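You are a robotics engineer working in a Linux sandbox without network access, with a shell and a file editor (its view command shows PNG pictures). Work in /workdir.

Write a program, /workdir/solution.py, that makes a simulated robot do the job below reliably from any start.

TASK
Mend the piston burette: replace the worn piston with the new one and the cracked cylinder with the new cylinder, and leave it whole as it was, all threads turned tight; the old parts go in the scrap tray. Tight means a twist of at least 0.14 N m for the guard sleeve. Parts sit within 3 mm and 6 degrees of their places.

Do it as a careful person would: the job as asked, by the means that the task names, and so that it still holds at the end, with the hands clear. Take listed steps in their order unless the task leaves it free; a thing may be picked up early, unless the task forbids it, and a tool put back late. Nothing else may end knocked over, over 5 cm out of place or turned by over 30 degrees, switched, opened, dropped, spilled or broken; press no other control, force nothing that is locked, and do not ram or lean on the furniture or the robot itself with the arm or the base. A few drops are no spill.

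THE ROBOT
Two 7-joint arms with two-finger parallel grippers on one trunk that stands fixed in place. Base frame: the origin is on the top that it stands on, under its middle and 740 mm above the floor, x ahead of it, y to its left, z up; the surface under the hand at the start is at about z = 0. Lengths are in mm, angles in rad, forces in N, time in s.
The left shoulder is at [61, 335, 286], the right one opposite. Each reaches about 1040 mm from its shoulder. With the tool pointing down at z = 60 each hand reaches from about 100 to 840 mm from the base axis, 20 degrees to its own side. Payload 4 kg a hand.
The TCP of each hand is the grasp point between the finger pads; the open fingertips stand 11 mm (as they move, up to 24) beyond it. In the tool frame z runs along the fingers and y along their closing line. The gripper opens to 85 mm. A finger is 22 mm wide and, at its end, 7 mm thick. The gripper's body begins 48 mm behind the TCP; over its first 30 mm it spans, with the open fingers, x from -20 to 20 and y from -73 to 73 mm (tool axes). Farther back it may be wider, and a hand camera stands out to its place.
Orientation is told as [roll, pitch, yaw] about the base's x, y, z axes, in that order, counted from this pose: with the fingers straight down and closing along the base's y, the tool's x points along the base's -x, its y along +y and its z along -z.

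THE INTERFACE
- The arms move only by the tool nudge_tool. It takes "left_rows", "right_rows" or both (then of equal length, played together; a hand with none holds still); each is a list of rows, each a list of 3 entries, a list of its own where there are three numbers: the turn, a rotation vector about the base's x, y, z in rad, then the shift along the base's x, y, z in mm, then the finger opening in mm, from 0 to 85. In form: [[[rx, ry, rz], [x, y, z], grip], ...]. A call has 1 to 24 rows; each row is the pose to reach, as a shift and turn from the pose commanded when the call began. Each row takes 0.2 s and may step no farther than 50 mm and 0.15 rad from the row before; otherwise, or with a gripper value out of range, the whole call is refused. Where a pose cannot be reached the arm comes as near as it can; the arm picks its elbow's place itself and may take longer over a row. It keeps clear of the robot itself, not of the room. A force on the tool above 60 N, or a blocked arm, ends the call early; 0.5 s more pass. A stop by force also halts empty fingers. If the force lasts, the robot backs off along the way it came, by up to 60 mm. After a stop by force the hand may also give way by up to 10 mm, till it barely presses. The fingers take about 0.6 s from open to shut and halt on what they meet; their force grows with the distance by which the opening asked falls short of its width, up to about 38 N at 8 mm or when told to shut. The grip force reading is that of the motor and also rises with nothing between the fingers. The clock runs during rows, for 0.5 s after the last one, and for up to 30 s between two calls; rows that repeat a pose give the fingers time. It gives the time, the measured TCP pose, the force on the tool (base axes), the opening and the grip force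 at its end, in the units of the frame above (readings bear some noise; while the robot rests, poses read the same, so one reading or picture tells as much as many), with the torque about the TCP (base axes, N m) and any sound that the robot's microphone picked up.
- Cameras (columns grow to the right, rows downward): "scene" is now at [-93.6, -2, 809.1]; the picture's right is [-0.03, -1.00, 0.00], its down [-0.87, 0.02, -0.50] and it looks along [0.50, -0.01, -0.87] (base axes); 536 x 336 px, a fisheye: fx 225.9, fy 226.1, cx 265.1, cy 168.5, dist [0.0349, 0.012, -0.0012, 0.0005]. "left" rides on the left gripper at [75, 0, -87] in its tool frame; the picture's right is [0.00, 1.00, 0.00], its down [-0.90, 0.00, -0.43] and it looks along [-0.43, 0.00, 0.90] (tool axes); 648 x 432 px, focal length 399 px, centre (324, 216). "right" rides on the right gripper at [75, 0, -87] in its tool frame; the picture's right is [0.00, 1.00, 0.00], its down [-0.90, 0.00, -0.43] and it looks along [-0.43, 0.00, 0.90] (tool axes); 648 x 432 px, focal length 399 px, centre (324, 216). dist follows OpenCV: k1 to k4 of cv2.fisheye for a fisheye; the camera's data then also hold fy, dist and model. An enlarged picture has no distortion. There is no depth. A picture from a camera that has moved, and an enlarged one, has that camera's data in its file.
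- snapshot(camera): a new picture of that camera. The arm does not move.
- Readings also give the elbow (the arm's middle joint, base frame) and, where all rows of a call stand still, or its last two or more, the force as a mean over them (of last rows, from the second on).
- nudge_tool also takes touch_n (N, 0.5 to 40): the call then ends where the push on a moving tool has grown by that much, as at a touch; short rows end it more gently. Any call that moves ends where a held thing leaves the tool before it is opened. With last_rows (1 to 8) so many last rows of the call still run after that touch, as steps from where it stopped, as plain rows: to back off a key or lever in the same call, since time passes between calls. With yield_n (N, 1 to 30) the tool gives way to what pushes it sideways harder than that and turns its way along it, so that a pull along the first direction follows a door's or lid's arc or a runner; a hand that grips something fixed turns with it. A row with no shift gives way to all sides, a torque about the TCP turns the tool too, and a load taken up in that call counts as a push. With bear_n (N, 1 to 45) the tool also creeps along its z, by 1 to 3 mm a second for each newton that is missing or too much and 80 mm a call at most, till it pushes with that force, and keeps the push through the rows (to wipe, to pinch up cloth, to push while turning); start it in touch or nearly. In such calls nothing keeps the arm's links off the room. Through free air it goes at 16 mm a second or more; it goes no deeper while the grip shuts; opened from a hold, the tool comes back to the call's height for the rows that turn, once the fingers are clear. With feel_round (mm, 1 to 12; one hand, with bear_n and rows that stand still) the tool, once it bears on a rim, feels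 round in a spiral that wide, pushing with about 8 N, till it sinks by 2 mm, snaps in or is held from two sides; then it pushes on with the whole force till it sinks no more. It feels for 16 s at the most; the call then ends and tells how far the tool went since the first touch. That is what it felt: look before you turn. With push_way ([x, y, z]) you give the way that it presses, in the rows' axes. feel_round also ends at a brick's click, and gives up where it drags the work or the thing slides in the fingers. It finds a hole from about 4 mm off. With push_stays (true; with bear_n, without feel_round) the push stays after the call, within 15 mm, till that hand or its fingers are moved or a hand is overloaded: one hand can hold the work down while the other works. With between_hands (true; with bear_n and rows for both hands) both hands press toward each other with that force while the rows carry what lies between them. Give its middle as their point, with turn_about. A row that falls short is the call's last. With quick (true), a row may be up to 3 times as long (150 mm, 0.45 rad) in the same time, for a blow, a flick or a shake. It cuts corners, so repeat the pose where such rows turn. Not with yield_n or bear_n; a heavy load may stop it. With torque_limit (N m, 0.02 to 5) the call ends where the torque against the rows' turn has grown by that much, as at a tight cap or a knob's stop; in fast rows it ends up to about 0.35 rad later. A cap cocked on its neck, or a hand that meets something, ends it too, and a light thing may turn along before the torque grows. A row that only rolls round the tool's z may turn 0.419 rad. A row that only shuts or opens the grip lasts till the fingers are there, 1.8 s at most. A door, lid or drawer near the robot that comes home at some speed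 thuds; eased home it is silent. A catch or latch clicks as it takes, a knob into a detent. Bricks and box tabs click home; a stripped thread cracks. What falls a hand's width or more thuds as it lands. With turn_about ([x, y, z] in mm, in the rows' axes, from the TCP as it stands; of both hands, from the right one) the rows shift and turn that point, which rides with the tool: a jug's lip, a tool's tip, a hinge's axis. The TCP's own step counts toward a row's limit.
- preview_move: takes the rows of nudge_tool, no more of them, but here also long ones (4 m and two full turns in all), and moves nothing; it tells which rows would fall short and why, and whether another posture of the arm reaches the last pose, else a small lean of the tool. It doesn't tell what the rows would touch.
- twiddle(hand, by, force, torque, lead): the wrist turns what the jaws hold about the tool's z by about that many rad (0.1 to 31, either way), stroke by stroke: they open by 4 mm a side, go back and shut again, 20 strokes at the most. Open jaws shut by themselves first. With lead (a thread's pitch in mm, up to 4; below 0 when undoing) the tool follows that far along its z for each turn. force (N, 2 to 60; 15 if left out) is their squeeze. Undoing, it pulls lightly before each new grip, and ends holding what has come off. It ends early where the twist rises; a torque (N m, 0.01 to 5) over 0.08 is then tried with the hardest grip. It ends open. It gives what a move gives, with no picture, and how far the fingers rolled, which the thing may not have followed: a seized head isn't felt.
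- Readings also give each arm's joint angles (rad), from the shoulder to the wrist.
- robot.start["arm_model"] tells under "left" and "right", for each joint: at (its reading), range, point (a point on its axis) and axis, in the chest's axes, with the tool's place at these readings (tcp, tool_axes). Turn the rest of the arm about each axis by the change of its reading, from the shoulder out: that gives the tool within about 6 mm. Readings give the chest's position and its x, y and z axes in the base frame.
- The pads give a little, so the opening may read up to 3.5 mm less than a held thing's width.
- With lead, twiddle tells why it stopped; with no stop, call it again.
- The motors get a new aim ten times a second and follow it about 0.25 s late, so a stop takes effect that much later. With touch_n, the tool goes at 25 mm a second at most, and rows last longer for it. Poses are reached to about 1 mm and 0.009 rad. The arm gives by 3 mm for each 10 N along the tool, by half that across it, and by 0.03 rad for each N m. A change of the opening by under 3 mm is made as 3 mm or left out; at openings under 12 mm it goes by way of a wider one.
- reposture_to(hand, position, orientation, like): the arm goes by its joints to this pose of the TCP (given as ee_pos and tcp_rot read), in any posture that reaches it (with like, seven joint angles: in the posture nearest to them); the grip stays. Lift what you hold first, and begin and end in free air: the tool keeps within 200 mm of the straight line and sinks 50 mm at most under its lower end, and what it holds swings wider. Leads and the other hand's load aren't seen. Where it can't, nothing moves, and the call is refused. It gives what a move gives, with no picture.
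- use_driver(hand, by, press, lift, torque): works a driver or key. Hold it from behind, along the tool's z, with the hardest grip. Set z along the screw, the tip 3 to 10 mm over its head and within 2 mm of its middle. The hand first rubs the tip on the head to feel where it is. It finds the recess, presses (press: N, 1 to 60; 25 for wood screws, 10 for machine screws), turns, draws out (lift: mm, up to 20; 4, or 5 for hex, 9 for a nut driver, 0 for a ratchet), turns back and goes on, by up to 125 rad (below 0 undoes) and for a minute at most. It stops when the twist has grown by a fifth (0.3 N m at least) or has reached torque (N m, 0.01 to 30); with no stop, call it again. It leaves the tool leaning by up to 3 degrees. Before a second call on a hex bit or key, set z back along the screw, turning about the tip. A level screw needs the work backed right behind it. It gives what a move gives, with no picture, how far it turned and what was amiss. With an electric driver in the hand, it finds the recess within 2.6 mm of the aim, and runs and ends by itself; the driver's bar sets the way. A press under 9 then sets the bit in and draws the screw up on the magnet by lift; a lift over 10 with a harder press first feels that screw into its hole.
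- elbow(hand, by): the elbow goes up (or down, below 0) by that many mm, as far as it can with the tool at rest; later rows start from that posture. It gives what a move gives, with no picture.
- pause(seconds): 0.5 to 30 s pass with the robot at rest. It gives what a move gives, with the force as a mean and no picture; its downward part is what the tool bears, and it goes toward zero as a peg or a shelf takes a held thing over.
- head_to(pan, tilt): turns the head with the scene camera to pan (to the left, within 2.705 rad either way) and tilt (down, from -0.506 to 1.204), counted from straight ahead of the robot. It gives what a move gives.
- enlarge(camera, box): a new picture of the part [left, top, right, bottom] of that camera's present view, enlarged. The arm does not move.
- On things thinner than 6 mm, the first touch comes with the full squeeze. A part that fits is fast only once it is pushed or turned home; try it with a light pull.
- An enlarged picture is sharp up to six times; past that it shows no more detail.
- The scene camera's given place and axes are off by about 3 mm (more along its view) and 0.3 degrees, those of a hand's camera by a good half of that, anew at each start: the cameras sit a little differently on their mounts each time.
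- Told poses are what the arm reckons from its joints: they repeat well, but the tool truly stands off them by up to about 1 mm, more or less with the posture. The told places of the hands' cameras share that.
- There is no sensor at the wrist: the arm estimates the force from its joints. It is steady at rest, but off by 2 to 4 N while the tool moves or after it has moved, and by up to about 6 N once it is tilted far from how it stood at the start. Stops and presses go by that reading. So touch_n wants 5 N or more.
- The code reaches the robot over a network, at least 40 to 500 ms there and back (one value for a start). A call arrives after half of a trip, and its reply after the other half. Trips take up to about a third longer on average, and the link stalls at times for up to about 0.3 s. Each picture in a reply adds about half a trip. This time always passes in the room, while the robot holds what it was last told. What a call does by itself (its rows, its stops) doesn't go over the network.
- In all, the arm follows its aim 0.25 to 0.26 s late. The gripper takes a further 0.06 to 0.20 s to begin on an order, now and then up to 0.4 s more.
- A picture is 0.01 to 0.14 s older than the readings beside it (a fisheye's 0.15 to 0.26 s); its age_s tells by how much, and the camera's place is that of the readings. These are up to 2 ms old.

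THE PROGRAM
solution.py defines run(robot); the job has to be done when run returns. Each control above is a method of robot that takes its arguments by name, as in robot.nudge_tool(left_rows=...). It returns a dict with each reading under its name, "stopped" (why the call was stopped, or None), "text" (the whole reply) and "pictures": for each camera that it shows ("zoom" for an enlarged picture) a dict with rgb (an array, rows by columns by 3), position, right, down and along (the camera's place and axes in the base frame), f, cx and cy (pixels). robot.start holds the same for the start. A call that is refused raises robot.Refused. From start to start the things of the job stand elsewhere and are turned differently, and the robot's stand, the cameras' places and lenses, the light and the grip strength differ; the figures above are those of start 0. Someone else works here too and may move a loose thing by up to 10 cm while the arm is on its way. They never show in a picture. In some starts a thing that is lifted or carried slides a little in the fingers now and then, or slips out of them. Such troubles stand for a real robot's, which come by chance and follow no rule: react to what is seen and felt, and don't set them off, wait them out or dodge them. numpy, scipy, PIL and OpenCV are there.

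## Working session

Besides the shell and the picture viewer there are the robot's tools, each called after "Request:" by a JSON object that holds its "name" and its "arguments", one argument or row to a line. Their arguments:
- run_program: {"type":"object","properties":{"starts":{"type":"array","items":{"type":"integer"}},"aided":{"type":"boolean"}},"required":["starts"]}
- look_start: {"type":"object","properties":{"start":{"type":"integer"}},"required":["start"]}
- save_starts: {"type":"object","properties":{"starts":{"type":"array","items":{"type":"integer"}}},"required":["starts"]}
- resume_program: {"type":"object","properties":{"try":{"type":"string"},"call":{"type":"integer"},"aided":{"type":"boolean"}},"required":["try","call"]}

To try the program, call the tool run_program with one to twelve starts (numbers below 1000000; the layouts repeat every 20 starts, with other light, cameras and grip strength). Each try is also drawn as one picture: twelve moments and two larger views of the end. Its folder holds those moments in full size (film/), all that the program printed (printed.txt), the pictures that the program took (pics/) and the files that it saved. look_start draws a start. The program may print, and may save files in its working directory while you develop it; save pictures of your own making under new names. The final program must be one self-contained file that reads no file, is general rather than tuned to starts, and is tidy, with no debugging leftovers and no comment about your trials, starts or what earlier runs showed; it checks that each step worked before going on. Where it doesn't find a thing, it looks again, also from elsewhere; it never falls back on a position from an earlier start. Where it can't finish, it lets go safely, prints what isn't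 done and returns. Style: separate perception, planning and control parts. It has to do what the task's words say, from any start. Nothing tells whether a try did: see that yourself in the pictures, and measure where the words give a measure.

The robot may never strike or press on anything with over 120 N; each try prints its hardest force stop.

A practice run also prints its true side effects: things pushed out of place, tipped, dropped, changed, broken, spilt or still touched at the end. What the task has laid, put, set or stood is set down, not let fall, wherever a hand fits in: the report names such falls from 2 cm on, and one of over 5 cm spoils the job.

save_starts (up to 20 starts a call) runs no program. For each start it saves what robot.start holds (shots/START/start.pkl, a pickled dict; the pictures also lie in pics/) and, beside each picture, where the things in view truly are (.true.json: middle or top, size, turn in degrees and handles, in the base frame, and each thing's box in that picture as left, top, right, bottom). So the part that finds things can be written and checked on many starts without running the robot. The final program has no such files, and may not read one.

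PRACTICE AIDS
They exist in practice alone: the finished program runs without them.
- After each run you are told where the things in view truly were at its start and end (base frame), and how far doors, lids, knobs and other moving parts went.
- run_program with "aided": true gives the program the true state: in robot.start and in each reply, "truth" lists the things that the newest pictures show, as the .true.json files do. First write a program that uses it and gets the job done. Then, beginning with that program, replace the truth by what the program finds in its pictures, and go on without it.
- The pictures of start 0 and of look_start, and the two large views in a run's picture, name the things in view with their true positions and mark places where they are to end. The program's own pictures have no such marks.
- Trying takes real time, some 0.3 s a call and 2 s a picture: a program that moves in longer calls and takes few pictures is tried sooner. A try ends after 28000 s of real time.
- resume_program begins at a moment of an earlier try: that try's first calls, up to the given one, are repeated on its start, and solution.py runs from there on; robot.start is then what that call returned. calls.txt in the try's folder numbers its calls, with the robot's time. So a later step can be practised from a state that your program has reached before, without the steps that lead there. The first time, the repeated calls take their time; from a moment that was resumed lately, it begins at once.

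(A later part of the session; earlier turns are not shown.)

```bash
cd /workdir; cat src/b_perception.py
```

```text
# ======================================================================================
# Perception
# ======================================================================================

FAINTEST_EDGE = 1.0


class Picture:
    """A picture without distortion, and the edges in it."""

    def __init__(self, data, offset=0.0):
        self.shades = data["rgb"].astype(np.float32)
        self.position = np.array(data["position"]) + offset
        self.axes = np.stack([data["right"], data["down"], data["along"]], -1)
        self.focal, self.middle = data["f"], np.array([data["cx"], data["cy"]])
        self._edges = {}

    def pixels(self, points):
        local = (points - self.position) @ self.axes
        return local[..., :2] / np.maximum(local[..., 2:], 1.0) * self.focal + self.middle

    def shows(self, points):
        pixels = self.pixels(points)
        return ((pixels > 0) & (pixels < self.shades.shape[1::-1])).all(-1)

    def point(self, pixel, z):
        """The point at that height which shows in a pixel."""
        ray = self.axes @ np.append((pixel - self.middle) / self.focal, 1.0)
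        return self.position + ray * (z - self.position[2]) / ray[2]

    def scale(self, point):
        """Pixels to the mm at a point."""
        return self.focal / length(point - self.position)

    @staticmethod
    def sample(values, pixels):
        return cv2.remap(values, pixels.astype(np.float32), None, cv2.INTER_LINEAR)

    def edges(self, blur):
        """The direction across each edge as a doubled angle, of about unit length where it is clear."""
        blur = round(2 * blur) / 2
        if blur in self._edges:
            return self._edges[blur]
        if blur > 0:
            self._edges[blur] = cv2.GaussianBlur(self.edges(0), (0, 0), blur)
        else:
            smooth = cv2.GaussianBlur(self.shades, (0, 0), 1.0)
            across, down = (cv2.Sobel(smooth, cv2.CV_32F, *order, scale=0.2) for order in ((1, 0), (0, 1)))
            doubled = np.dstack([(across ** 2 - down ** 2).sum(-1), (2 * across * down).sum(-1)])
            strength = length(doubled)
            weight = 0.55 * (strength + FAINTEST_EDGE ** 2 + 2 * np.median(strength)) ** -0.9
            self._edges[blur] = (doubled * weight[..., None]).astype(np.float32)
        return self._edges[blur]

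    def colours(self):
        """For each pixel: how much more red than blue it is, and how much lighter than most."""
        red, green, blue = np.moveaxis(np.log(cv2.GaussianBlur(self.shades, (0, 0), 1.0) + 12), -1, 0)
        return red - blue, green - np.median(green)

    def agreement(self, points, tangents, blur):
        """For bits of lines in space: near 1 where an edge runs along them, about 0 elsewhere."""
        pixels = self.pixels(points)
        across, down = np.moveaxis(unit(self.pixels(points + tangents) - pixels), -1, 0)
        found = self.sample(self.edges(blur), pixels)
        return found[..., 0] * (down ** 2 - across ** 2) - found[..., 1] * 2 * across * down


def climb(score, count, step):
    """The numbers near zero at which a score has its peak."""
    simplex = np.vstack([np.zeros(count), step * np.eye(count)])
    options = {"initial_simplex": simplex, "xatol": step / 20, "fatol": 1.0}
    return minimize(lambda numbers: -score(numbers), simplex[0], method="Nelder-Mead", options=options).x


class Outline:
    """The edges of a round part.

    A ring is a radius, a height, and the side from which all of it shows (1 from the top, -1 from
    the foot, 0 from neither). A hole is a ring that shows from its side alone. A wall is a radius
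    and two heights. A disc hides what is behind it.
    """

    def __init__(self, rings, walls, holes=(), discs=()):
        turns = (np.arange(28) + 0.5) * np.pi / 14
        bits = [(radius, height, turn, side, 0, outer) for outer, edges in enumerate((holes, rings))
                for radius, height, side in edges for turn in turns]
        bits += [(radius, height, 0, 0, flank, 1) for radius, low, high in walls for flank in (-1, 1)
                 for height in np.arange(low + 1.5, high, 3.0)]
        self.bits, self.discs = np.array(bits).T, discs
        self.rim = np.array(rings + walls)[:, :2]
        self.groups = (self.bits[4][:, None] == [-1, 0, 1]).astype(float)

    def foot_clearance(self, axis):
        """Height of the foot above the ground that the part rests on."""
        return np.max(self.rim[:, 0] * length(axis[:2]) - self.rim[:, 1] * axis[2])

    def trace(self, poses, eye):
        """Points and tangents of the edges for each pose, and how much of each the eye can see."""
        radius, height, turn, side, flank, outer = self.bits
        foot, axis = np.broadcast_arrays(np.atleast_2d(poses.foot), poses.axis)
        above = ((eye - foot) * axis).sum(-1, keepdims=True)
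        toward = eye - foot - above * axis
        away = length(toward)[:, None]
        frame = np.stack([toward / away, np.cross(axis, toward / away), axis], 1)
        turn = turn + flank * np.arccos(np.minimum(radius / away, 1))
        cos, sin, height = np.cos(turn), np.sin(turn), np.broadcast_to(height, turn.shape)
        points = foot[:, None] + np.stack([radius * cos, radius * sin, height], -1) @ frame
        tangents = np.where(flank[:, None] != 0, UP, np.stack([-sin, cos, 0 * cos], -1)) @ frame
        seen = (outer * away * cos > radius - 0.01) | (side * (above - height) > 0)
        for disc_radius, disc_height in self.discs:
            share = (disc_height - height) / (above - height)
            passing = np.hypot(radius * cos + share * (away - radius * cos), radius * sin * (1 - share))
            seen &= (share <= 0) | (share > 1) | (passing > disc_radius - 0.3)
        slant = np.minimum(3 * away / np.hypot(away, above), 1)
        return points, tangents, seen * np.where(flank != 0, slant, 1)

    def scores(self, picture, poses, blur):
        """How well the picture bears out each pose: on the whole, and in the weakest of the rings,
        the one wall and the other wall."""
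        points, tangents, seen = self.trace(poses, picture.position)
        found = picture.agreement(points, tangents, blur) * seen
        whole = found.sum(-1) / np.maximum(seen.sum(-1), 1)
        return whole, ((found @ self.groups + whole[:, None]) / (seen @ self.groups + 1)).min(-1)


PISTON_OUTLINE = Outline(
    rings=[(9.9, 0.5, -1), (9.9, 16.5, 0), (9.9, 17.6, 0), (9.9, 20.5, 0), (9.9, 21.6, 0),
           (9.9, 24.4, 1), (8.45, 25.8, 1)],
    walls=[(9.9, 0, 24.5)], holes=[(4.0, 1.0, -1), (5.2, 0, -1)])
CYLINDER_OUTLINE = Outline(
    rings=[(13, 0.7, -1), (10.2, 0.7, -1), (13, 69.3, 1), (10.2, 69.3, 1)]
    + [(13.05, height, 0) for height in (15, 25, 35, 45, 55)],
    walls=[(12.95, 0, 70)])
OUTLINES = {
    OLD_PISTON: PISTON_OUTLINE, NEW_PISTON: PISTON_OUTLINE,
    OLD_CYLINDER: CYLINDER_OUTLINE, NEW_CYLINDER: CYLINDER_OUTLINE,
    HEAD: Outline(
        rings=[(10, 0.7, -1), (13.8, 8.4, -1), (13.6, 19.7, 1), (4.95, 20.2, 0), (4.95, 34.3, 1), (3.45, 35.8, 1)],
        walls=[(10, 0, 8), (13.85, 8, 20), (4.95, 20, 35)], discs=[(13.8, 8.4), (13.6, 19.7)]),
    SLEEVE: Outline(
        rings=[(25.1, 0, -1), (24.9, 15, 0), (24.9, 80.2, 0), (24.85, 89, 1)],
        walls=[(25.5, 0, 14), (23.4, 14, 80), (25.5, 80, 89)],
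        holes=[(20.8, 0, -1), (6.45, 89, 1)], discs=[(25.35, 80.6)]),
}


class Panel:
    """A flat rectangle that belongs to a square thing, given by its middle and half of two sides."""

    def __init__(self, middle, along, across):
        half = np.array([along, across], float)
        corners = middle + np.array([[1, 1], [-1, 1], [-1, -1], [1, -1]]) @ half
        sides = np.roll(corners, -1, axis=0) - corners
        self.middle, self.size = middle, length(half[0])
        self.border = (corners + np.linspace(0.05, 0.95, 20)[:, None, None] * sides).reshape(-1, 3)
        self.tangents = np.tile(unit(sides), (20, 1))
        shares = grid(*2 * [[-1.2, -1.1, -0.9, -0.75, -0.3, 0.3, 0.75, 0.9, 1.1, 1.2]])
        self.area, inside = middle + shares @ half, np.abs(shares).max(-1) < 1
        self.contrast = unit(inside - inside.mean())

    def scores(self, picture, values, places, blur):
        """For rows of x, y and turn along the rim: how well edges follow the border, and values fill it."""
        turns = Rotation.from_rotvec(np.outer(-places[:, 2] / self.size, UP)).as_matrix()
        centres = places[:, None] * [1, 1, 0]
        found = picture.sample(values, picture.pixels(centres + self.area @ turns))
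        edges = picture.agreement(centres + self.border @ turns, self.tangents @ turns, blur)
        return (edges.mean(-1) + unit(found - found.mean(-1, keepdims=True)) @ self.contrast) / 2

    def locate(self, picture, values, guesses, reach):
        """The best place within reach of one of the guesses, after its score."""
        def score(place, blur):
            return self.scores(picture, values, place[None], blur)[0]

        step, fits = reach / 6, []
        headings = np.arange(0, 2 * np.pi * self.size, max(step, 4))
        for x, y, _ in guesses:
            places = grid(x + around(reach, step), y + around(reach, step), headings)
            rough = np.concatenate([self.scores(picture, values, batch, step / 4)
                                    for batch in np.array_split(places, 20)])
            for place in places[np.argsort(-rough)[:6]]:
                for blur in (step / 5, 0.5):
                    place = place + climb(lambda change: score(place + change, blur), 3, step / 2 + 1)
                fits.append((score(place, 0.5), Place(at_height(place, 0), wrap(place[2] / self.size))))
        return max(fits, key=lambda fit: fit[0])


BASE_TOP = Panel(BASE_SIZE[2] * UP, *np.diag(BASE_SIZE / 2)[:2])
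TRAY_RIM = Panel(TRAY_SIZE[2] * UP, *np.diag(TRAY_SIZE / 2)[:2])
LEAFLET_RISE = np.array([0, LEAFLET_LEAN, 1]) * LEAFLET_SIZE[2] / 2
LEAFLET_FACE = Panel(LEAFLET_RISE - [0, LEAFLET_SIZE[1] / 2, 0], [LEAFLET_SIZE[0] / 2, 0, 0], LEAFLET_RISE)


def blobs(values, size, count):
    """The pixels at which patches of about that size stand out most."""
    values = cv2.GaussianBlur(values, (0, 0), size) - cv2.GaussianBlur(values, (0, 0), 2 * size)
    rows, columns = np.nonzero(values == ndimage.maximum_filter(values, 4 * size))
    return np.c_[columns, rows][np.argsort(-values[rows, columns])[:count]]


def find_furniture(picture):
    """The burette, the scrap tray and the leaflet in a view of the whole bench, each after its score."""
    def guesses(values, size, count, z):
        return [picture.point(pixel, z) for pixel in blobs(values, size, count)]

    red, light, blue = (np.ascontiguousarray(channel) for channel in np.moveaxis(picture.shades, -1, 0))
    redness, blueness = red - np.maximum(light, blue), blue - np.maximum(light, red)
    paper = ndimage.grey_closing(light, 7)
    ink = cv2.GaussianBlur((paper - light) * (paper > np.median(light)), (0, 0), 3).clip(4, 10)
    return (BASE_TOP.locate(picture, light, guesses(blueness, 2, 6, HEAD.seat + HEAD.height), 9),
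            TRAY_RIM.locate(picture, redness, guesses(redness, 12, 1, TRAY_SIZE[2]), 20),
            LEAFLET_FACE.locate(picture, paper + 10 * ink, guesses(ink, 40, 2, LEAFLET_RISE[2]), 72))


def varied(part, pose, change):
    """Poses that differ by a shift of the part's middle and a change of its axis, six numbers in all."""
    axis = unit(pose.axis + change[..., 3:])
    return Pose(part.middle(pose) + change[..., :3] - part.height / 2 * axis, axis)


def stacked(poses):
    return Pose(np.vstack([pose.foot for pose in poses]), np.vstack([pose.axis for pose in poses]))


def likeness(picture, part):
    """For each pixel: how well its colour suits the part. The part averages 1 or more."""
    warmth, lightness = picture.colours()
    if part == HEAD:
        return 2.5 * (warmth < -0.4)
    if part == SLEEVE:
        return 2.5 * ((warmth > 0.3) | (lightness < -0.1))
    if part == NEW_PISTON:
        return 4.0 * (np.abs(warmth) < 0.4) * (lightness > 0.08)
    if part == NEW_CYLINDER:
        return 1.1 * (np.abs(warmth) < 0.4) * (lightness > -0.75)
    return 4.0 * (warmth > 0.4)


class Finder:
    """Finds one part in one picture, from rough to fine. Its axis may swing about the hinge."""

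    def __init__(self, picture, part, hinge=UP):
        self.picture, self.part, self.hinge = picture, part, hinge
        self.outline, self.likeness, self.gripped, self.ruled_out = OUTLINES[part], None, None, []

    def _edge_scores(self, poses, blur):
        scale = self.picture.scale(np.atleast_2d(self.part.middle(poses)).mean(0))
        whole, weakest = self.outline.scores(self.picture, poses, blur * scale)
        if self.gripped is not None:
            sideways = length((self.part.middle(poses) - self.part.middle(self.gripped))[..., :2])
            whole -= np.minimum(sideways / 9, 0.5) ** 2 + (length(poses.axis - self.gripped.axis) / 0.3) ** 2
        return whole, weakest

    def _scores(self, poses, blur):
        """A loose part also has to show all of its outline, and its colour."""
        whole, weakest = self._edge_scores(poses, blur)
        if self.likeness is None:
            return whole
        points = poses.at(np.linspace(0.15, 1, 5) * self.part.height).reshape(5, -1, 3)
        colour = self.picture.sample(self.likeness, self.picture.pixels(points)).mean(0)
        return (whole + weakest) / 2 * np.minimum(colour, 1)

    def _ways(self, pose):
        """Changes of pose that each move the outline about a mm; the first goes along the line of sight."""
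        ray = unit(self.part.middle(pose) - self.picture.position)
        sideways = unit(np.cross(ray, self.picture.axes[:, 1]))
        ways = [np.r_[shift, 0, 0, 0] for shift in (3 * ray, sideways, np.cross(ray, sideways))]
        swing = np.cross(self.hinge, pose.axis)
        return np.array(ways + [np.r_[0, 0, 0, 3 * swing / self.part.height]] * int(length(swing) > 0.3))

    def _likeliest(self, poses, blur, count):
        """Those of many poses that the picture bears out best, no two of them alike."""
        batches = np.array_split(np.arange(len(poses.foot)), len(poses.foot) // 1000 + 1)
        scores = np.concatenate([self._scores(poses[batch], blur) for batch in batches])
        for _ in range(min(count, len(scores))):
            best = scores.argmax()
            yield poses[best]
            scores[(length(poses.foot - poses.foot[best]) < 3) & (poses.axis @ poses.axis[best] > 0.98)] = -1

    def _neighbours(self, pose):
        ways = self._ways(pose)[1:]
        steps = [around(2, 1), around(2, 1), around(3, 1.5)][:len(ways)]
        return varied(self.part, pose, grid(*steps) @ ways)

    def _sharpened(self, pose):
        def score(numbers, blur):
            return self._edge_scores(varied(self.part, pose, numbers @ ways), blur)[0][0] - (numbers[0] / 25) ** 2

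        ways = self._ways(pose)
        numbers = np.zeros(len(ways))
        for blur, step in ((0.4, 0.6), (0.12, 0.25)):
            numbers = numbers + climb(lambda change: score(numbers + change, blur), len(ways), step)
        pose = varied(self.part, pose, numbers @ ways)
        return self._scores(pose, 0.12)[0] - (numbers[0] / 25) ** 2, pose

    def _find(self, poses):
        """The best pose near any of these, which may be 4 mm apart, after its score."""
        near = stacked([self._neighbours(pose) for pose in self._likeliest(poses, 1.4, 40)])
        return max(map(self._sharpened, self._likeliest(near, 0.4, 4)), key=lambda fit: fit[0])

    def _open_places(self, scene, centre, reach):
        """Places near the centre where the part has room and would be in sight, and where edges show."""
        places = at_height(centre, 0) + grid(around(reach, 4), around(reach, 4), [0])
        for tried in self.ruled_out:
            places = places[length(places - tried) > 14]
        places[:, 2] = scene.ground(places)
        middles = places + self.part.radius * UP
        busy = length(self.picture.edges(0)) * self.likeness
        busy = cv2.GaussianBlur(busy, (0, 0), self.part.radius * self.picture.scale(centre))
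        busy = self.picture.sample(busy, self.picture.pixels(middles)[:, None])[:, 0]
        scene = replace(scene, posts=[(start, end, radius - 12) for start, end, radius in scene.posts])
        free = self.picture.shows(middles) & (scene.distance(middles) > self.part.radius - 5)
        free[free] = scene.sightline(places[free] + self.part.height * UP, self.picture.position) > -4
        order = np.argsort(-busy)
        return places[order[free[order]][:1500]]

    def on_ground(self, scene, centre, reach, axes):
        """Finds the part resting within reach of a place, its axis about like one of these."""
        blur = self.part.radius * self.picture.scale(centre) / 3
        self.likeness = cv2.GaussianBlur(likeness(self.picture, self.part).astype(np.float32), (0, 0), blur)
        places = self._open_places(scene, centre, reach)
        if len(places) == 0:
            return 0.0, None
        poses = []
        for axis in axes:
            shift = at_height(-self.part.height / 2 * axis, self.outline.foot_clearance(axis))
            poses.append(Pose(places + shift, np.tile(axis, (len(places), 1))))
        score, pose = self._find(stacked(poses))
        ray = self.part.middle(pose) - self.picture.position
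        rise = scene.ground(self.part.middle(pose)) + self.outline.foot_clearance(pose.axis) - pose.foot[2]
        return score, Pose(pose.foot + ray * rise / ray[2], pose.axis)

    def hints(self, scene, centre, reach, axes):
        """The best few matches for a part that rests within reach of a place, each after its score."""
        for _ in range(3):
            score, pose = self.on_ground(scene, centre, reach, axes)
            if score < Eyes.HINTED:
                return
            yield score, pose
            self.ruled_out.append(at_height(self.part.middle(pose), 0))

    def near(self, guess, shifts):
        """Finds the part with its axis about as guessed, and its foot shifted by about one of these."""
        return self._find(Pose(guess.foot + shifts, np.tile(guess.axis, (len(shifts), 1))))

    def in_hand(self, guess, gripped):
        """Finds the part near a guess. It slides down more readily than it leaves the line on which it was gripped."""
        self.gripped = gripped
        return self.near(guess, grid(around(6, 2), around(9, 3)) @ [np.cross(self.hinge, UP), UP])

    def on_burette(self, scene):
        """Finds the part on the axis of the burette, at whatever height it is."""
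        seat = scene.seat(self.part)
        score, pose = self.near(seat, np.outer(np.arange(0, min(self.part.mouths[-1] - self.part.seat, 40) + 4, 3), UP))
        ray = self.part.middle(pose) - self.picture.position
        share = (seat.foot - pose.foot)[:2] @ ray[:2] / (ray[:2] @ ray[:2] + 0.1 * ray[2] ** 2)
        return score, Pose(pose.foot + share * ray)


def attitudes(part):
    """The axes with which a part can come to rest."""
    ring = level(np.arange(24) * np.pi / 12)
    if part == HEAD:
        return np.vstack([UP, ring, unit(ring - 0.6 * UP)])
    return np.vstack([UP, ring[:12]] if part in CYLINDERS else [UP, -UP, ring])


class Lens:
    """Where a camera sits on what carries it, and in which pixels things show before enlarging."""

    def __init__(self, data, position, axes):
        self.mount = (data["position"] - position) @ axes
        self.axes = axes.T @ np.stack([data["right"], data["down"], data["along"]], -1)
        self.focal, self.middle = data["f"], np.array([data["cx"], data["cy"]])
        self.size, self.fisheye = np.array(data["rgb"].shape[1::-1]), data.get("model") == "fisheye"

    def box(self, points, margin, aspect):
        """The part of the view that shows these points of the carrier's frame, and a margin round them."""
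        local = (points - self.mount) @ self.axes
        angle = np.arctan2(length(local[:, :2]), local[:, 2])[:, None]
        pixels = self.middle + self.focal * unit(local[:, :2]) * (angle if self.fisheye else np.tan(angle))
        spread = self.focal * margin / (length(local) if self.fisheye else local[:, 2])[:, None]
        low, high = (pixels - spread).min(0), (pixels + spread).max(0)
        half = np.clip(((high - low) / [2 * aspect, 2]).max(), 40, self.size[1] / 2) * np.array([aspect, 1])
        centre = np.clip((low + high) / 2, half, self.size - half)
        return np.r_[centre - half, centre + half].round().astype(int).tolist()


class Eyes:
    """Takes pictures and tells what they show."""
    HEAD_TILT = 1.15
    OVERVIEW = (-140, -148, 140, 132)
    FURNITURE_SEEN = 0.65
    HINTED, SEEN, FOUND, SURE = 0.22, 0.27, 0.42, 0.58
    TILE = 140.0

    def __init__(self, robot, hands):
        self.robot, self.head, self.head_offset = robot, None, np.zeros(3)
        self.lenses = {hand: Lens(robot.start["pictures"][hand.side], hand.position, hand.axes) for hand in hands}

    def _enlarged(self, camera, box):
        return self.robot.enlarge(camera=camera, box=box)["pictures"]["zoom"]

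    def _turn_head(self, pan):
        self.robot.head_to(pan=pan, tilt=self.HEAD_TILT)
        self.head = Lens(self.robot.snapshot(camera="scene")["pictures"]["scene"], np.zeros(3), np.eye(3))

    def _from_hand(self, hand, part, pose, reach):
        lens = self.lenses[hand]
        box = lens.box(pose.seen_from(hand).at(np.array([0, part.height])), part.radius + reach, 1.5)
        return Picture({**self._enlarged(hand.side, box), "position": hand.position + hand.axes @ lens.mount})

    def furniture(self):
        """The places of the burette, the scrap tray and the leaflet."""
        best = 3 * [(0.0, None)]
        for pan in (0.0, 0.5, -0.5):
            self._turn_head(pan)
            box = (np.tile(self.head.middle, 2) + self.OVERVIEW).round().astype(int).tolist()
            found = find_furniture(Picture(self._enlarged("scene", box)))
            best = [max(fits, key=lambda fit: fit[0]) for fits in zip(best, found)]
            if min(score for score, _ in best) > self.FURNITURE_SEEN:
                break
        if min(score for score, _ in best[:2]) < self.FURNITURE_SEEN - 0.15:
            raise Failure("the burette and the scrap tray cannot both be seen")
        if pan != 0:
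            self._turn_head(0.0)
        burette, tray, leaflet = (place for _, place in best)
        if burette.local(leaflet.centre)[1] < 0:
            burette = replace(burette, heading=burette.heading + np.pi)
        return burette, tray, leaflet

    def glimpse(self, part, place, axes, scene):
        """The best matches for a part that the head camera sees round a place, each after its score."""
        box = self.head.box(place + np.outer([0, part.height], UP), self.TILE + 35, 1.0)
        picture = Picture(self._enlarged("scene", box), self.head_offset)
        return list(Finder(picture, part).hints(scene, place, self.TILE + 10, axes))

    def sight(self, hand, part, guess, scene):
        """The pose of a part that rests close to the guess, either way round, or None."""
        finder = Finder(self._from_hand(hand, part, guess, 12), part)
        if scene.on_burette(guess):
            score, pose = finder.on_burette(scene)
        else:
            fit, flipped = (finder.on_ground(scene, part.middle(guess), 12, [end * guess.axis]) for end in (1, -1))
            score, pose = flipped if flipped[0] > max(fit[0] + 0.1, self.FOUND) else fit
        return pose if score > self.SEEN else None

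    def spot(self, hand, part, place, axes, scene):
        """The pose of a loose part anywhere round a place, or None."""
        for _, hint in Finder(self._from_hand(hand, part, Pose(place), 110), part).hints(scene, place, 120, axes):
            finder = Finder(self._from_hand(hand, part, hint, 12), part)
            score, pose = finder.on_ground(scene, part.middle(hint), 16, axes)
            if score > self.FOUND:
                return pose
        return None

    def grip(self, hand):
        """The pose of the held part in the tool frame, or None."""
        guess = hand.hold.carried_by(hand)
        finder = Finder(self._from_hand(hand, hand.part, guess, 8), hand.part, hinge=hand.axes[:, 1])
        score, pose = finder.in_hand(guess, hand.first_hold.carried_by(hand))
        return pose.seen_from(hand) if score > self.SEEN else None

    def sleeve_view(self, hand, guess):
        """Where the foot of the sleeve seems to be, from where that is seen, and the tool's axes; or None."""
        picture = self._from_hand(hand, SLEEVE, guess, 20)
        score, pose = Finder(picture, SLEEVE).near(guess, grid(around(24, 4), around(24, 4), [0]))
        return (pose.foot, picture.position, hand.axes) if score > self.FOUND else None

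    def calibrate(self, hand, views, seat):
        """From views of the sleeve: corrects the cameras' places, and tells how far the seat is off."""
        rows, misses = [np.eye(3, 5) / 2], [np.zeros(3)]
        for foot, eye, axes in views:
            ray = unit(foot + SLEEVE.height / 2 * UP - eye)
            weight = 4 * np.eye(3) - 3 * np.outer(ray, ray)
            rows.append(weight @ np.hstack([-axes, np.eye(3, 2)]))
            misses.append(weight @ (foot - seat.foot))
        solution = np.linalg.lstsq(np.vstack(rows), np.concatenate(misses), rcond=None)[0]
        self.lenses[hand].mount += solution[:3]
        self.head_offset = at_height(solution[3:], 0)
        return self.head_offset
```

```bash
cd /workdir; cat src/d_control.py; cat dev/inject.py; cat dev/probe.py; cat dev/build.sh; cat dev/lg.sh; ls runs | tail -12; ls dev
```

```text
# ======================================================================================
# Control
# ======================================================================================

ROWS_PER_CALL = 24
SQUEEZE = 8.0


def batches(count, size):
    return np.array_split(np.arange(count), -(-count // size))


class Body:
    """The robot together with its latest readings."""

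    def __init__(self, robot):
        self.robot, self.reading = robot, robot.start

    def do(self, control, **arguments):
        try:
            self.reading = getattr(self.robot, control)(**arguments)
        except self.robot.Refused as refusal:
            raise Setback(f"{control} was refused: {refusal}") from None
        return self.reading


class Hand:
    """Moves one hand, and knows what it holds."""

    def __init__(self, body, side):
        self.body, self.side = body, side
        self.opening = min(self.width, 85.0)
        self.part = self.hold = self.first_hold = self.dropped_at = None
        self.is_down = False
        self.aim = self.position, self.axes

    def _read(self, name):
        return np.array(self.body.reading[f"{self.side}_{name}"], float)

    @property
    def position(self):
        return self._read("ee_pos")

    @property
    def axes(self):
        return Rotation.from_euler("xyz", self._read("tcp_rot")).as_matrix() @ tool_axes(0.0, 0.0)

    @property
    def width(self):
        return float(self._read("gripper_width"))

    @property
    def twist(self):
        return self._read("moment")[2]

    @property
    def elbow(self):
        return self._read("elbow")

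    @property
    def stance(self):
        _, closing, along = self.axes.T
        yaw = bearing(closing) - np.pi / 2
        return Stance(self.position, yaw, np.arctan2(-along @ level(yaw), -along[2]))

    @property
    def load(self):
        return None if self.part is None else (self.part, self.hold)

    @property
    def bottom(self):
        """Height of the held part's underside."""
        pose = self.hold.carried_by(self)
        return self.part.middle(pose)[2] - self.part.depth(0.0 if pose.standing else pose.lean)

    def _rows(self, path):
        """Rows for a path, with turns that run on smoothly past half a circle."""
        rows, last = [], np.zeros(3)
        position, axes = self.aim
        turns = Rotation.from_matrix(path.axes @ axes.T).as_rotvec()
        for turn, shift in zip(turns, path.position - position):
            last = min((turn, turn - 2 * np.pi * unit(turn)), key=lambda option: length(option - last))
            rows.append([last.tolist(), shift.tolist(), self.opening])
        return rows

    def _send(self, rows, **options):
        """Plays rows and tells whether something stopped them."""
        reply = self.body.do("nudge_tool", **{f"{self.side}_rows": rows}, **options)
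        turn, shift, _ = rows[-1]
        self.aim = self.aim[0] + shift, Rotation.from_rotvec(turn).as_matrix() @ self.aim[1]
        if reply["stopped"] is not None or "out of reach" in reply["text"]:
            self.aim = self.position, self.axes
        if self.part is not None and self.width < 2 * self.part.radius - SQUEEZE + 2.5:
            lost, self.part, self.dropped_at = self.part, None, self.position
            raise Setback(f"the {lost.name} has left the fingers")
        return reply["stopped"] is not None

    def can_follow(self, path):
        picks = np.unique(np.linspace(0, len(path.yaw) - 1, ROWS_PER_CALL).round().astype(int))
        try:
            reply = self.body.robot.preview_move(**{f"{self.side}_rows": self._rows(path[picks])})
        except self.body.robot.Refused:
            return False
        return "fall short" not in reply["text"]

    def follow(self, path, **options):
        for picks in batches(len(path.yaw), ROWS_PER_CALL):
            if self._send(self._rows(path[picks]), **options):
                raise Setback(f"the {self.side} hand was stopped on its way")
            if length(path.position[picks[-1]] - self.position) > 6:
                self.aim = self.position, self.axes
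                raise Setback(f"the {self.side} hand fell short")
            self._trim()

    def _trim(self):
        """Draws the remembered aim a little toward the measured pose, so that it cannot drift."""
        position, axes = self.aim
        error = Rotation.from_matrix(self.axes @ axes.T).as_rotvec()
        self.aim = position + 0.3 * (self.position - position), Rotation.from_rotvec(0.3 * error).as_matrix() @ axes

    def reposture(self, goal, joints):
        """Goes to a stance through free air, in the posture that is nearest to these joint angles."""
        orientation = Rotation.from_matrix(goal.axes @ tool_axes(0.0, 0.0).T).as_euler("xyz")
        self.body.do("reposture_to", hand=self.side, position=goal.position.tolist(),
                     orientation=orientation.tolist(), like=joints)
        self.aim = self.position, self.axes

    def move(self, goal, pace=40.0, within=np.inf, **options):
        """Goes straight to a stance nearby, and corrects itself until it is that close to it."""
        for _ in range(4):
            start = self.stance
            self.follow(leg(start, replace(goal, yaw=start.yaw + wrap(goal.yaw - start.yaw)), pace), **options)
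            lean = length(Rotation.from_matrix(goal.axes @ self.axes.T).as_rotvec()[:2])
            if length((goal.position - self.position)[:2]) + 40 * lean < within:
                break

    def lift(self, rise):
        self.move(self.stance.shifted(rise * UP), pace=20)

    def feel(self, rise, step, force):
        """Goes straight up or down until it meets that force; tells whether it did."""
        count = int(np.ceil(abs(rise) / step))
        for calls in batches(count, ROWS_PER_CALL):
            rows = [[[0, 0, 0], [0, 0, rise * (row + 1) / count], self.opening] for row in range(len(calls))]
            if self._send(rows, touch_n=force):
                return True
        return False

    def press(self, force):
        """Bears down with that force and eases off again, giving way sideways all the while."""
        for bear, rows in ((force, 10), (2, 8)):
            self._send(rows * [[[0, 0, 0], [0, 0, 0], self.opening]], bear_n=bear, yield_n=1)
            self.aim = self.position, self.axes

    def screw(self, angle, **options):
        """Turns about the vertical along the thread; returns how far the hand went."""
        count, went = int(np.ceil(abs(angle) / 0.145)), 0.0
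        for calls in batches(count, 20):
            turns = angle * np.arange(1, len(calls) + 1) / count
            before = self.stance.yaw
            rows = [[[0, 0, turn], [0, 0, THREAD_PITCH * turn / (2 * np.pi)], self.opening] for turn in turns]
            stopped = self._send(rows, **options)
            went += wrap(self.stance.yaw - before)
            if stopped:
                break
        return went

    def set_fingers(self, opening):
        self.opening = float(opening)
        self._send(2 * [[[0, 0, 0], [0, 0, 0], self.opening]])

    def grip(self, part, pose):
        """Shuts the fingers on a part, which that centres between them."""
        self.set_fingers(2 * part.radius - SQUEEZE)
        if abs(self.width - 2 * part.radius + 1) > 4:
            self.set_fingers(part.opening)
            raise Setback(f"the fingers did not shut on the {part.name}")
        self.part = part
        self.note_hold(pose.seen_from(self))
        self.first_hold = self.hold

    def note_hold(self, hold):
        self.hold = Pose(hold.foot * [1, 0, 1], unit(hold.axis * [1, 0, 1]))

    def release(self):
        """Opens the fingers and returns where that leaves the part."""
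        if self.position[2] - self.aim[0][2] > 2:
            self._send([[[0, 0, 0], (self.position - self.aim[0]).tolist(), self.opening]])
        part, pose = self.part, self.hold.carried_by(self)
        self.part = None
        self.set_fingers(part.opening)
        return pose



# ---- development-only: lets parts fall during carries, to practise recovery
def _inject(N=3,P=0.16):
    send=Hand._send; st={'n':0,'rng':None}
    def _send(self,rows,**o):
        if st['rng'] is None: st['rng']=np.random.default_rng(int(abs(self.body.robot.start['left_ee_pos'][0]*10+self.body.robot.start['right_ee_pos'][1]*1000)))
        rng=st['rng']
        if self.part is not None and not o and length(np.array(rows[-1][1]))>35 and st['n']<N and rng.random()<P:
            st['n']+=1; k=int(rng.integers(len(rows)//3,len(rows))); rows=[list(r) for r in rows[:k+2]]
            while len(rows)<k+2: rows.append(list(rows[-1]))
            rows[k][2]=rows[k+1][2]=2*self.part.radius+12
            self.body.do('nudge_tool',**{f'{self.side}_rows':rows}); self.aim=self.position,self.axes
            print('INJECT',self.part.name,self.position.round(),'bottom',round(self.bottom))
            return send(self,2*[[[0,0,0],[0,0,0],self.opening]])
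        return send(self,rows,**o)
    Hand._send=_send
    search=Job.search
    def s(self,part):
        try: search(self,part)
        finally:
            t=self.body.robot.truth.get(part.name); p=self.scene.parts.get(part)
            if part in self.handled: print('FOUND',part.name,p and (part.middle(p).round(),p.axis.round(1)),'truth',t and (t['centre'],t['tilt']),'room',t and round(float(self.scene.distance(np.array(t['centre'],float),[part]))))
    Job.search=s
_inject()

# ---- development-only: logs what perception finds, next to the truth when there is one
def _wrap_eyes():
    def tr(s,part):
        t=[t for t in (s.robot.latest or []) if t['name']==part.name]
        return t[0] if t else None
    def err(s,part,pose):
        t=tr(s,part)
        if pose is None: return f"NONE truth {t and t['centre']}"
        return f"{part.middle(pose).round(1)} {pose.axis.round(2)}"+(f" err {(part.middle(pose)-t['centre']).round(1)} tilt {t['tilt']}" if t else '')
    last={}
    for n in ('on_ground','on_burette','near'):
        def mk(n,f):
            def g(self,*a,**k):
                r=f(self,*a,**k); last['s']=round(float(r[0]),2); last.setdefault('all',[]).append(last['s']); last['best']=last['all'][0]; return r
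            return g
        setattr(Finder,n,mk(n,getattr(Finder,n)))
    def deco(n,f):
        def g(s,*a,**k):
            part=a[0] if n=='glimpse' else a[0].part if n=='grip' else a[1]
            s.robot.tag=dict(kind=n,part=part.name,side=None if n=='glimpse' else a[0].side,mount=None if n=='glimpse' else s.lenses[a[0]].mount.copy(),
                 guess=(lambda p:(p.foot,p.axis))(a[0].hold.carried_by(a[0]) if n=='grip' else a[2] if n=='sight' else Pose(a[1] if n=='glimpse' else a[2])))
            last['all']=[]; r=f(s,*a,**k)
            pose=(r[0][1] if r else None) if n=='glimpse' else (r and r.carried_by(a[0])) if n=='grip' else r
            extra=f" moved {(r.foot-a[0].hold.foot).round(1)} {(r.axis-a[0].hold.axis).round(2)}" if n=='grip' and r else ''
            if n=='glimpse': extra=' all '+str([round(float(x[0]),2) for x in r])
            print(f"  EYE {n} {part.name} {last.get('s') if n!='sight' else last.get('best')} {err(s,part,pose)}{extra} {last['all'] if n in('sight','spot') else ''}")
            return r
        return g
    for n in ('glimpse','sight','spot','grip'): setattr(Eyes,n,deco(n,getattr(Eyes,n)))
    cal=Eyes.calibrate
    def c(s,hand,views,seat):
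        m=s.lenses[hand].mount.copy(); r=cal(s,hand,views,seat); t=tr(s,SLEEVE); d=s.lenses[hand].mount-m
        print('  EYE calibrate',hand.side,'delta',d.round(1),'shift',r.round(1),'axis',(seat.foot+r).round(1),t and t['centre'],'res',[(f+ax@d-seat.foot-r).round(1).tolist() for f,e,ax in views])
        return r
    Eyes.calibrate=c
np.set_printoptions(suppress=True)
_wrap_eyes()
#!/bin/bash
cd /workdir
case $1 in
 truth) (cat src/a_geometry.py; python3 -c "import json;print('LAYOUTS=',json.load(open('dev/layouts.json')))"; cat dev/truth_eyes.py src/c_planning.py src/d_control.py src/e_job.py dev/log.py dev/wrap.py) > solution.py;;
 dev) cat src/a_geometry.py src/b_perception.py src/c_planning.py src/d_control.py src/e_job.py dev/log.py dev/wrap.py $2 > solution.py;;
 final) cat src/a_geometry.py src/b_perception.py src/c_planning.py src/d_control.py src/e_job.py > solution.py;;
esac
python3 -m py_compile solution.py && wc -l solution.py
#!/bin/bash
sed -e 's/stopped in row/STOP/; s/the force on the tool changed.*//; s/ el\[.*\]//; s/nudge //' $1/log.txt | grep -v "enlarge" | cut -c1-${2:-210}
034_start48
034_start58
034_start59
035_start59
036_start60
036_start61
036_start62
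036_start64
036_start65
036_start66
036_start67
036_start68
_x.py
build.sh
data_run.py
ds.py
ed.py
end.py
index.pkl
index.py
inject.py
layouts.json
lg.sh
lib0.py
log.py
mont.py
moves.py
ortho.py
p1.py
p2.py
p3.py
plan.py
plan2.py
plan3.py
plan4.py
plan5.py
probe.py
prof_run.py
q.py
q1.py
q10.py
q11.py
q12.py
q13.py
q14.py
q15.py
q16.py
q17.py
q1b.py
q1c.py
q1d.py
q1e.py
q1f.py
q2.py
q3.py
q4.py
q5.py
q6.py
q7.py
q8.py
q9.py
sc.py
shots.py
t1.py
t2.py
t3.py
t4.py
truth_eyes.py
v1.py
v2.py
v3.py
v4.py
v5.py
v6.py
wrap.py
```

```bash
cd /workdir; for s in 60 64 65 66 67; do echo "=== $s"; grep -E "INJECT|FOUND|Trying|Stopped|While|mended" runs/036_start$s/log.txt | cut -c1-220 | head -40; done; cat dev/plan4.py; cat dev/log.py dev/wrap.py
```

```text
=== 60
INJECT valve head [ 244. -112.  136.] bottom 103
Trying again: the valve head has left the fingers.
FOUND valve head (array([  0., -87.,  13.]), array([-0.4,  0.8, -0.5])) truth ([0.0, -88.0, 13.0], 121) room 25
Trying again: the valve head has left the fingers.
FOUND valve head (array([533., 355.,  14.]), array([0.9, 0.3, 0. ])) truth ([533.0, 355.0, 14.0], 90) room 158
Trying again: the valve head has left the fingers.
FOUND valve head (array([641.,  74.,  14.]), array([ 0.9, -0.5,  0. ])) truth ([643.0, 72.0, 14.0], 90) room 46
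INJECT valve head [511. 311. 128.] bottom 93
Trying again: the valve head has left the fingers.
FOUND valve head (array([582., 288.,  18.]), array([0., 0., 1.])) truth ([583.0, 288.0, 18.0], 0) room 108
INJECT cracked cylinder [ 216. -219.  142.] bottom 75
Trying again: the cracked cylinder has left the fingers.
FOUND cracked cylinder (array([ 214., -222.,   39.]), array([0., 0., 1.])) truth ([214.0, -223.0, 39.0], 0) room 49
Trying again: the valve head has left the fingers.
FOUND valve head (array([664., 227.,  14.]), array([0.1, 1. , 0. ])) truth ([665.0, 227.0, 14.0], 90) room 25
Stopped: no hand can get at the valve head. Not done: put the valve head back; screw the guard sleeve on tight; take the hands away.
=== 64
INJECT new cylinder [553. -25. 167.] bottom 101
Trying again: the new cylinder has left the fingers.
FOUND new cylinder (array([514., -24.,  53.]), array([0.8, 0.6, 0. ])) truth ([514.0, -24.0, 58.0], 90) room 18
INJECT new cylinder [538. 316. 583.] bottom 519
Trying again: the new cylinder has left the fingers.
FOUND new cylinder (array([557.,  34.,  13.]), array([ 1., -0.,  0.])) truth ([555.0, 32.0, 13.0], 90) room 18
Stopped: no hand can get at the new cylinder. Not done: fit the new cylinder; put the valve head back; screw the guard sleeve on tight; take the hands away.
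=== 65
Trying again: the valve head has left the fingers.
FOUND valve head (array([ -3., 104.,  18.]), array([0., 0., 1.])) truth ([-3.0, 106.0, 18.0], 0) room 40
INJECT new cylinder [256. 127. 166.] bottom 100
Trying again: the new cylinder has left the fingers.
FOUND new cylinder (array([279., 191.,  13.]), array([-0.,  1.,  0.])) truth ([279.0, 192.0, 13.0], 90) room 37
INJECT new cylinder [ 492. -222.  161.] bottom 101
Trying again: the new cylinder has left the fingers.
FOUND new cylinder (array([ 578., -128.,   13.]), array([0.7, 0.7, 0. ])) truth ([579.0, -127.0, 13.0], 90) room 48
INJECT new cylinder [ 561. -143.   66.] bottom 38
Trying again: the new cylinder has left the fingers.
FOUND new cylinder None truth ([574.0, -124.0, 13.0], 90) room 42
Trying again: the right hand has no clear way out.
FOUND new cylinder None truth ([574.0, -124.0, 13.0], 90) room 42
Trying again: the right hand has no clear way out.
FOUND new cylinder None truth ([574.0, -124.0, 13.0], 90) room 42
Trying again: the right hand has no clear way out.
FOUND new cylinder None truth ([574.0, -124.0, 13.0], 90) room 42
Trying again: the right hand has no clear way out.
FOUND new cylinder None truth ([574.0, -124.0, 13.0], 90) room 42
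Trying again: the right hand has no clear way out.
FOUND new cylinder None truth ([574.0, -124.0, 13.0], 90) room 42
Trying again: the right hand has no clear way out.
Stopped: the new cylinder could not be brought to rest on the burette. Not done: fit the new cylinder; put the valve head back; screw the guard sleeve on tight; take the hands away.
While withdrawing: the right hand has no clear way out.
=== 66
INJECT guard sleeve [305. 277. 254.] bottom 162
Trying again: the guard sleeve has left the fingers.
FOUND guard sleeve (array([339., 333.,  25.]), array([0.5, 0.9, 0. ])) truth ([339.0, 333.0, 25.0], 90) room 126
INJECT guard sleeve [ 515. -262.  289.] bottom 213
Trying again: the guard sleeve has left the fingers.
FOUND guard sleeve (array([ 573., -241.,   26.]), array([0.9, 0.3, 0. ])) truth ([573.0, -241.0, 25.0], 90) room 60
Stopped: no hand can get at the guard sleeve. Not done: take off the guard sleeve; take off the valve head; scrap the cracked cylinder; scrap the worn piston; fit the new piston; fit the new cylinder; put the valve head 
=== 67
INJECT worn piston [ 216. -160.  129.] bottom 100
Trying again: the worn piston has left the fingers.
FOUND worn piston (array([ 131., -177.,   10.]), array([1., 0., 0.])) truth ([131.0, -177.0, 10.0], 90) room 24
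Stopped: no hand can get at the worn piston. Not done: scrap the worn piston; fit the new piston; fit the new cylinder; put the valve head back; screw the guard sleeve on tight; take the hands away.
from plan import *
from multiprocessing import Pool
from collections import Counter
def one(a):
    seed,mode=a; rng=np.random.default_rng(seed); n=seed%20; sc,P,sides=setup(n); k=rng.integers(0 if mode!='moved' else 4,8)
    for p,g in SEQ[:k]:
        if bring(sc,P,sides,p,g)[-1] in('FAIL','LOOP'): return (mode,n,'pre',p.name,None,None)
    part,goal=SEQ[k]; old=sc.parts.pop(part)
    for _ in range(200):
        d=level(rng.uniform(0,7))*(rng.uniform(40,100) if mode=='moved' else rng.uniform(0,150)); c=at_height(old.foot+d,0)
        ax=UP if mode=='moved' else -UP if mode=='inv' else level(rng.uniform(0,7))
        pose=Pose(c+part.depth(0 if mode!='lying' else np.pi/2)*UP-ax*part.height/2,ax)
        sp=part_spheres(part,pose)
        if sc.ground(c)==0 and (sc.distance(sp[:,:3])-sp[:,3]).min()>(10 if mode=='moved' else 2): break
    if mode=='inv' and part not in (NEW_PISTON,OLD_PISTON,SLEEVE): return None
    sc.parts[part]=pose; t=time.time(); log=bring(sc,P,sides,part,goal)
    return (mode,n,log[-1] if log[-1] in('FAIL','LOOP') else 'ok',part.name,c[:2].round().tolist(),log,round(np.degrees(bearing(ax))),round(float(sc.distance(c+10*UP,[part]))),round(time.time()-t))
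if __name__=='__main__':
    jobs=[(s,m) for m in sys.argv[2:] for s in range(int(sys.argv[1]))]
    with Pool(2) as Q: R=[r for r in Q.map(one,jobs,2) if r]
    print(Counter((r[0],r[2]) for r in R)); print(Counter(len(r[5]) for r in R if r[2]=='ok'), 'max t',max(r[-1] for r in R if r[2]!='pre'))
    for r in R:
        if r[2]!='ok': print(r)

# ---- development-only wrapper: logs readings and saves pictures with the truth
import pickle as _pickle, time as _time
class _Spy:
    def __init__(s, robot, verbose=True):
        s._r=robot; s.start=robot.start; s.Refused=robot.Refused; s.n=0; s.verbose=verbose; s.truth={}; s.last=robot.start; s.tag=''
        s._note(robot.start)
    def _note(s,r):
        s.latest=r.get('truth')
        for t in r.get('truth',[]) or []: s.truth[t['name']]=t
    def __getattr__(s,name):
        fn=getattr(s._r,name)
        def call(**kw):
            s.n+=1
            r=fn(**kw); s._note(r)
            if name in('snapshot','enlarge'):
                p=list(r['pictures'].values())[0]
                meta={k:v for k,v in p.items() if k!='rgb'}
                ok,png=cv2.imencode('.png',np.ascontiguousarray(p['rgb'][...,::-1]))
                _pickle.dump(dict(cam=meta,png=png,kw=kw,truth=r.get('truth'),known=dict(s.truth),tag=s.tag,read={k:v for k,v in s.last.items() if k not in('pictures','text','truth','arm_model')}),open(f'shot{s.n:04d}.pkl','wb'))
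                if s.verbose: print(f'  #{s.n} {name} {kw.get("camera")}')
            elif name=='preview_move':
                if s.verbose and 'every row' not in r['text']: print(f'  #{s.n} preview', r['text'][:200])
            else:
                s.last=r
                side=kw.get('hand') or ('left' if 'left_rows' in kw else 'right')
                extra=[l[:170] for l in r['text'].split('\n') if not l.startswith(('left_','right_','chest','head pan','clock','left joints','right joints'))]
                opts={k:v for k,v in kw.items() if not k.endswith('rows') and k!='hand'}
                n=len(kw.get(side+'_rows',[]))
                if s.verbose: print(f"  #{s.n} {name[:5]} {side[0]}{n} {opts or ''} t{r['clock']} {r[side+'_ee_pos']} {r[side+'_tcp_rot']} F{r[side+'_force']} Mz{r[side+'_moment'][2]} w{r[side+'_gripper_width']} g{r[side+'_grip_force']} j7 {r[side+'_joint angles'][6]} el{[round(v) for v in r[side+'_elbow']]}", *extra)
            return r
        return call

_run=run
def run(robot):
    import time
    t=time.process_time(); spy=_Spy(robot,True)
    import sys, io
    class Tee:
        def __init__(s): s.f=open('log.txt','w'); s.o=sys.stdout
        def write(s,x): s.f.write(x); s.f.flush()
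        def flush(s): pass
    tee=Tee(); sys.stdout=tee
    try: _run(spy)
    finally:
        sys.stdout=tee.o
        L=[l.rstrip() for l in open('log.txt') if not l.startswith('  ')or 'SLID' in l]
        print('\n'.join(l[:150] for l in L[-2:]), 'cpu %.0f'%(time.process_time()-t))
```

```bash
cd /workdir; dev/lg.sh runs/036_start60 190 > /tmp/l60.txt; grep -n "left the fingers" /tmp/l60.txt; for n in $(grep -n "left the fingers" /tmp/l60.txt | cut -d: -f1 | sed -n '2p;3p;6p'); do echo ----; sed -n "$((n-12)),$((n))p" /tmp/l60.txt; done
```

```text
87:Trying again: the valve head has left the fingers.
110:Trying again: the valve head has left the fingers.
140:Trying again: the valve head has left the fingers.
192:Trying again: the valve head has left the fingers.
207:Trying again: the cracked cylinder has left the fingers.
295:Trying again: the valve head has left the fingers.
----
  #118 l7  t284.1 [-0.3, -86.4, 73.7] [-0.005, -0.264, 2.037] F[0.4, 0.4, 0.2] Mz0.01 w43.5 g0.1 j7 -0.836
  EYE sight valve head 0.68 [ -1.1 -87.3  12.7] [-0.39  0.78 -0.48] err [-1.1  0.7 -0.3] tilt 121 [0.68, 0.12]
  #120 l1  t286.2 [-1.0, -87.0, 73.8] [-0.005, -0.264, 2.037] F[0.2, 0.1, 0.9] Mz-0.03 w43.5 g0.0 j7 -0.836
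  #121 l7 {'touch_n': 15} t289.0 [-0.7, -86.6, 27.8] [0.003, -0.267, 2.035] F[-0.2, 0.1, 1.3] Mz-0.04 w43.5 g0.1 j7 -0.84
  #122 l1 {'touch_n': 15} t289.9 [-0.5, -87.7, 28.2] [0.007, -0.26, 2.035] F[-0.2, 0.2, 0.8] Mz-0.19 w43.5 g0.0 j7 -0.841
  #123 l1 {'touch_n': 15} t290.8 [-0.5, -87.8, 28.3] [0.009, -0.26, 2.035] F[-0.3, 0.2, 0.8] Mz-0.2 w43.5 g0.0 j7 -0.841
  #124 l1 {'touch_n': 15} t291.7 [-1.4, -87.5, 27.7] [0.0, -0.254, 2.037] F[-0.1, 0.4, 0.9] Mz0.02 w43.5 g0.1 j7 -0.852
  #125 l2  t293.9 [-1.5, -87.6, 27.7] [-0.004, -0.264, 2.037] F[-1.3, 1.0, 1.3] Mz-0.19 w27.6 g38.0 j7 -0.848
  #126 l4  t295.5 [-1.1, -86.9, 74.2] [-0.004, -0.264, 2.037] F[-0.6, 0.4, 0.3] Mz-0.08 w27.6 g38.4 j7 -0.845
  EYE grip valve head 0.93 [ -1.9 -86.5  58. ] [-0.38  0.77 -0.51] err [-0.9  1.5 -1. ] tilt 121 moved [-0.6  0.6  1. ] [0.02 0.   0.02] 
  #129 l20  t301.6 [214.2, -39.6, 257.2] [-0.002, -0.264, 2.037] F[-0.1, 0.8, -0.2] Mz-0.07 w27.6 g37.2 j7 -0.326
  #130 l19  t305.6 [411.1, 360.3, 257.7] [-0.004, -0.26, 2.037] F[0.9, -0.5, 0.8] Mz-0.12 w19.6 g0.0 j7 0.775 heard: thud STOP 17 (left hand): the held thing left the tool; the commanded pos
Trying again: the valve head has left the fingers.
----
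  #153 l13 {'touch_n': 8} t357.0 [452.0, 320.1, 25.5] [-0.002, -0.009, -3.138] F[-1.0, 1.1, 2.0] Mz-0.02 w27.6 g38.0 j7 -0.232 STOP 13 (left hand): 
  #154 l2  t358.3 [452.0, 320.1, 25.5] [-0.001, -0.009, -3.137] F[-0.9, 1.2, 1.8] Mz-0.03 w44.0 g0.1 j7 -0.232
  #155 l4  t359.8 [452.1, 320.4, 71.3] [0.007, -0.008, -3.138] F[0.3, 0.1, 1.6] Mz-0.01 w44.0 g0.0 j7 -0.194
  EYE sight valve head 0.68 [448.8 327.7  13.8] [1.   0.01 0.  ] err [-0.2 -0.3 -0.2] tilt 90 [0.68, 0.37]
  #158 l6  t363.2 [456.9, 328.4, 73.8] [0.009, -0.527, -3.138] F[-0.3, -0.5, 1.0] Mz0.02 w44.0 g0.0 j7 -0.112
  EYE sight valve head 0.81 [448.5 327.7  13.8] [1. 0. 0.] err [-0.5 -0.3 -0.2] tilt 90 [0.81, 0.64]
  #160 l1  t365.4 [456.1, 327.3, 73.9] [-0.002, -0.525, -3.142] F[0.5, 1.1, 1.0] Mz0.09 w44.0 g0.1 j7 -0.117
  #161 l7 {'touch_n': 15} t368.2 [456.2, 328.0, 28.0] [-0.002, -0.525, -3.142] F[0.5, -1.7, 1.3] Mz-0.24 w44.0 g0.0 j7 -0.119
  #162 l2  t370.0 [456.2, 327.9, 28.3] [-0.002, -0.525, -3.142] F[0.4, -1.6, 1.5] Mz-0.23 w27.2 g38.1 j7 -0.119
  #163 l4  t371.5 [456.7, 328.0, 74.4] [-0.002, -0.525, -3.142] F[0.4, 0.2, -0.3] Mz-0.02 w27.2 g37.8 j7 -0.112
  EYE grip valve head 0.64 [449.  327.5  59.9] [ 1. -0.  0.] err [ 0.  -0.5 -0.1] tilt 90 moved [0.1 0.5 0.1] [-0. -0. -0.] 
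  #166 l17  t376.7 [513.9, 310.8, 128.5] [0.002, 0.253, 2.187] F[-0.5, 0.7, 0.2] Mz-0.13 w20.4 g0.1 j7 0.813 heard: thud STOP 17 (left hand): the held thing left the tool; the commanded pose
Trying again: the valve head has left the fingers.
----
  #326 l2  t675.4 [206.2, 2.2, 147.7] [0.002, -0.029, 1.912] F[-0.2, 1.3, 0.8] Mz-0.13 w42.4 g0.2 j7 -0.248
  #327 l4  t676.9 [205.5, 1.4, 195.2] [0.0, -0.029, 1.912] F[0.3, 0.9, -0.2] Mz-0.04 w42.4 g0.1 j7 -0.182
  EYE sight new cylinder 0.77 [207.2   0.8  80.4] [0. 0. 1.] err [-0.8  0.8  0.4] tilt 0 [0.77, 0.77]
  #330 l17  t682.7 [488.3, 217.3, 321.7] [-0.004, -0.007, 2.836] F[-0.1, 0.9, -0.1] Mz-0.13 w42.4 g0.0 j7 -0.031
  #331 l16  t686.6 [581.3, 288.3, 77.4] [-0.004, 0.0, 3.14] F[-0.6, -0.3, 0.9] Mz-0.15 w42.4 g0.1 j7 -0.182
  EYE sight valve head 0.69 [582.1 287.3  18. ] [0. 0. 1.] err [-0.9 -0.7  0. ] tilt 0 [0.69, 0.57]
  #333 l1  t688.3 [582.8, 287.1, 78.0] [-0.002, 0.0, 3.14] F[-1.1, 0.1, 1.0] Mz0.02 w42.4 g0.1 j7 -0.183
  #334 l8 {'touch_n': 15} t691.1 [582.0, 287.1, 31.0] [-0.004, 0.0, 3.14] F[0.4, 0.7, 1.4] Mz0.05 w42.4 g0.0 j7 -0.19
  #335 l2  t693.1 [582.0, 287.0, 30.9] [-0.002, 0.0, 3.14] F[0.4, 0.8, 1.5] Mz0.06 w27.6 g38.1 j7 -0.19
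  #336 l4  t694.6 [582.8, 287.1, 79.0] [-0.002, 0.0, 3.14] F[-0.2, 0.7, 0.3] Mz-0.19 w27.6 g37.9 j7 -0.18
  EYE grip valve head 0.83 [582.1 286.6  64.7] [-0. -0.  1.] err [-0.9 -0.4 -1.3] tilt 0 moved [-0.8  0.6  1.4] [-0. -0.  0.] 
  #339 l17  t700.1 [458.6, 191.9, 333.3] [0.002, 0.0, 2.74] F[-0.8, 1.7, -0.3] Mz-0.18 w20.4 g0.2 j7 -0.005 heard: thud STOP 17 (left hand): the held thing left the tool; the commanded pose 
Trying again: the valve head has left the fingers.
```

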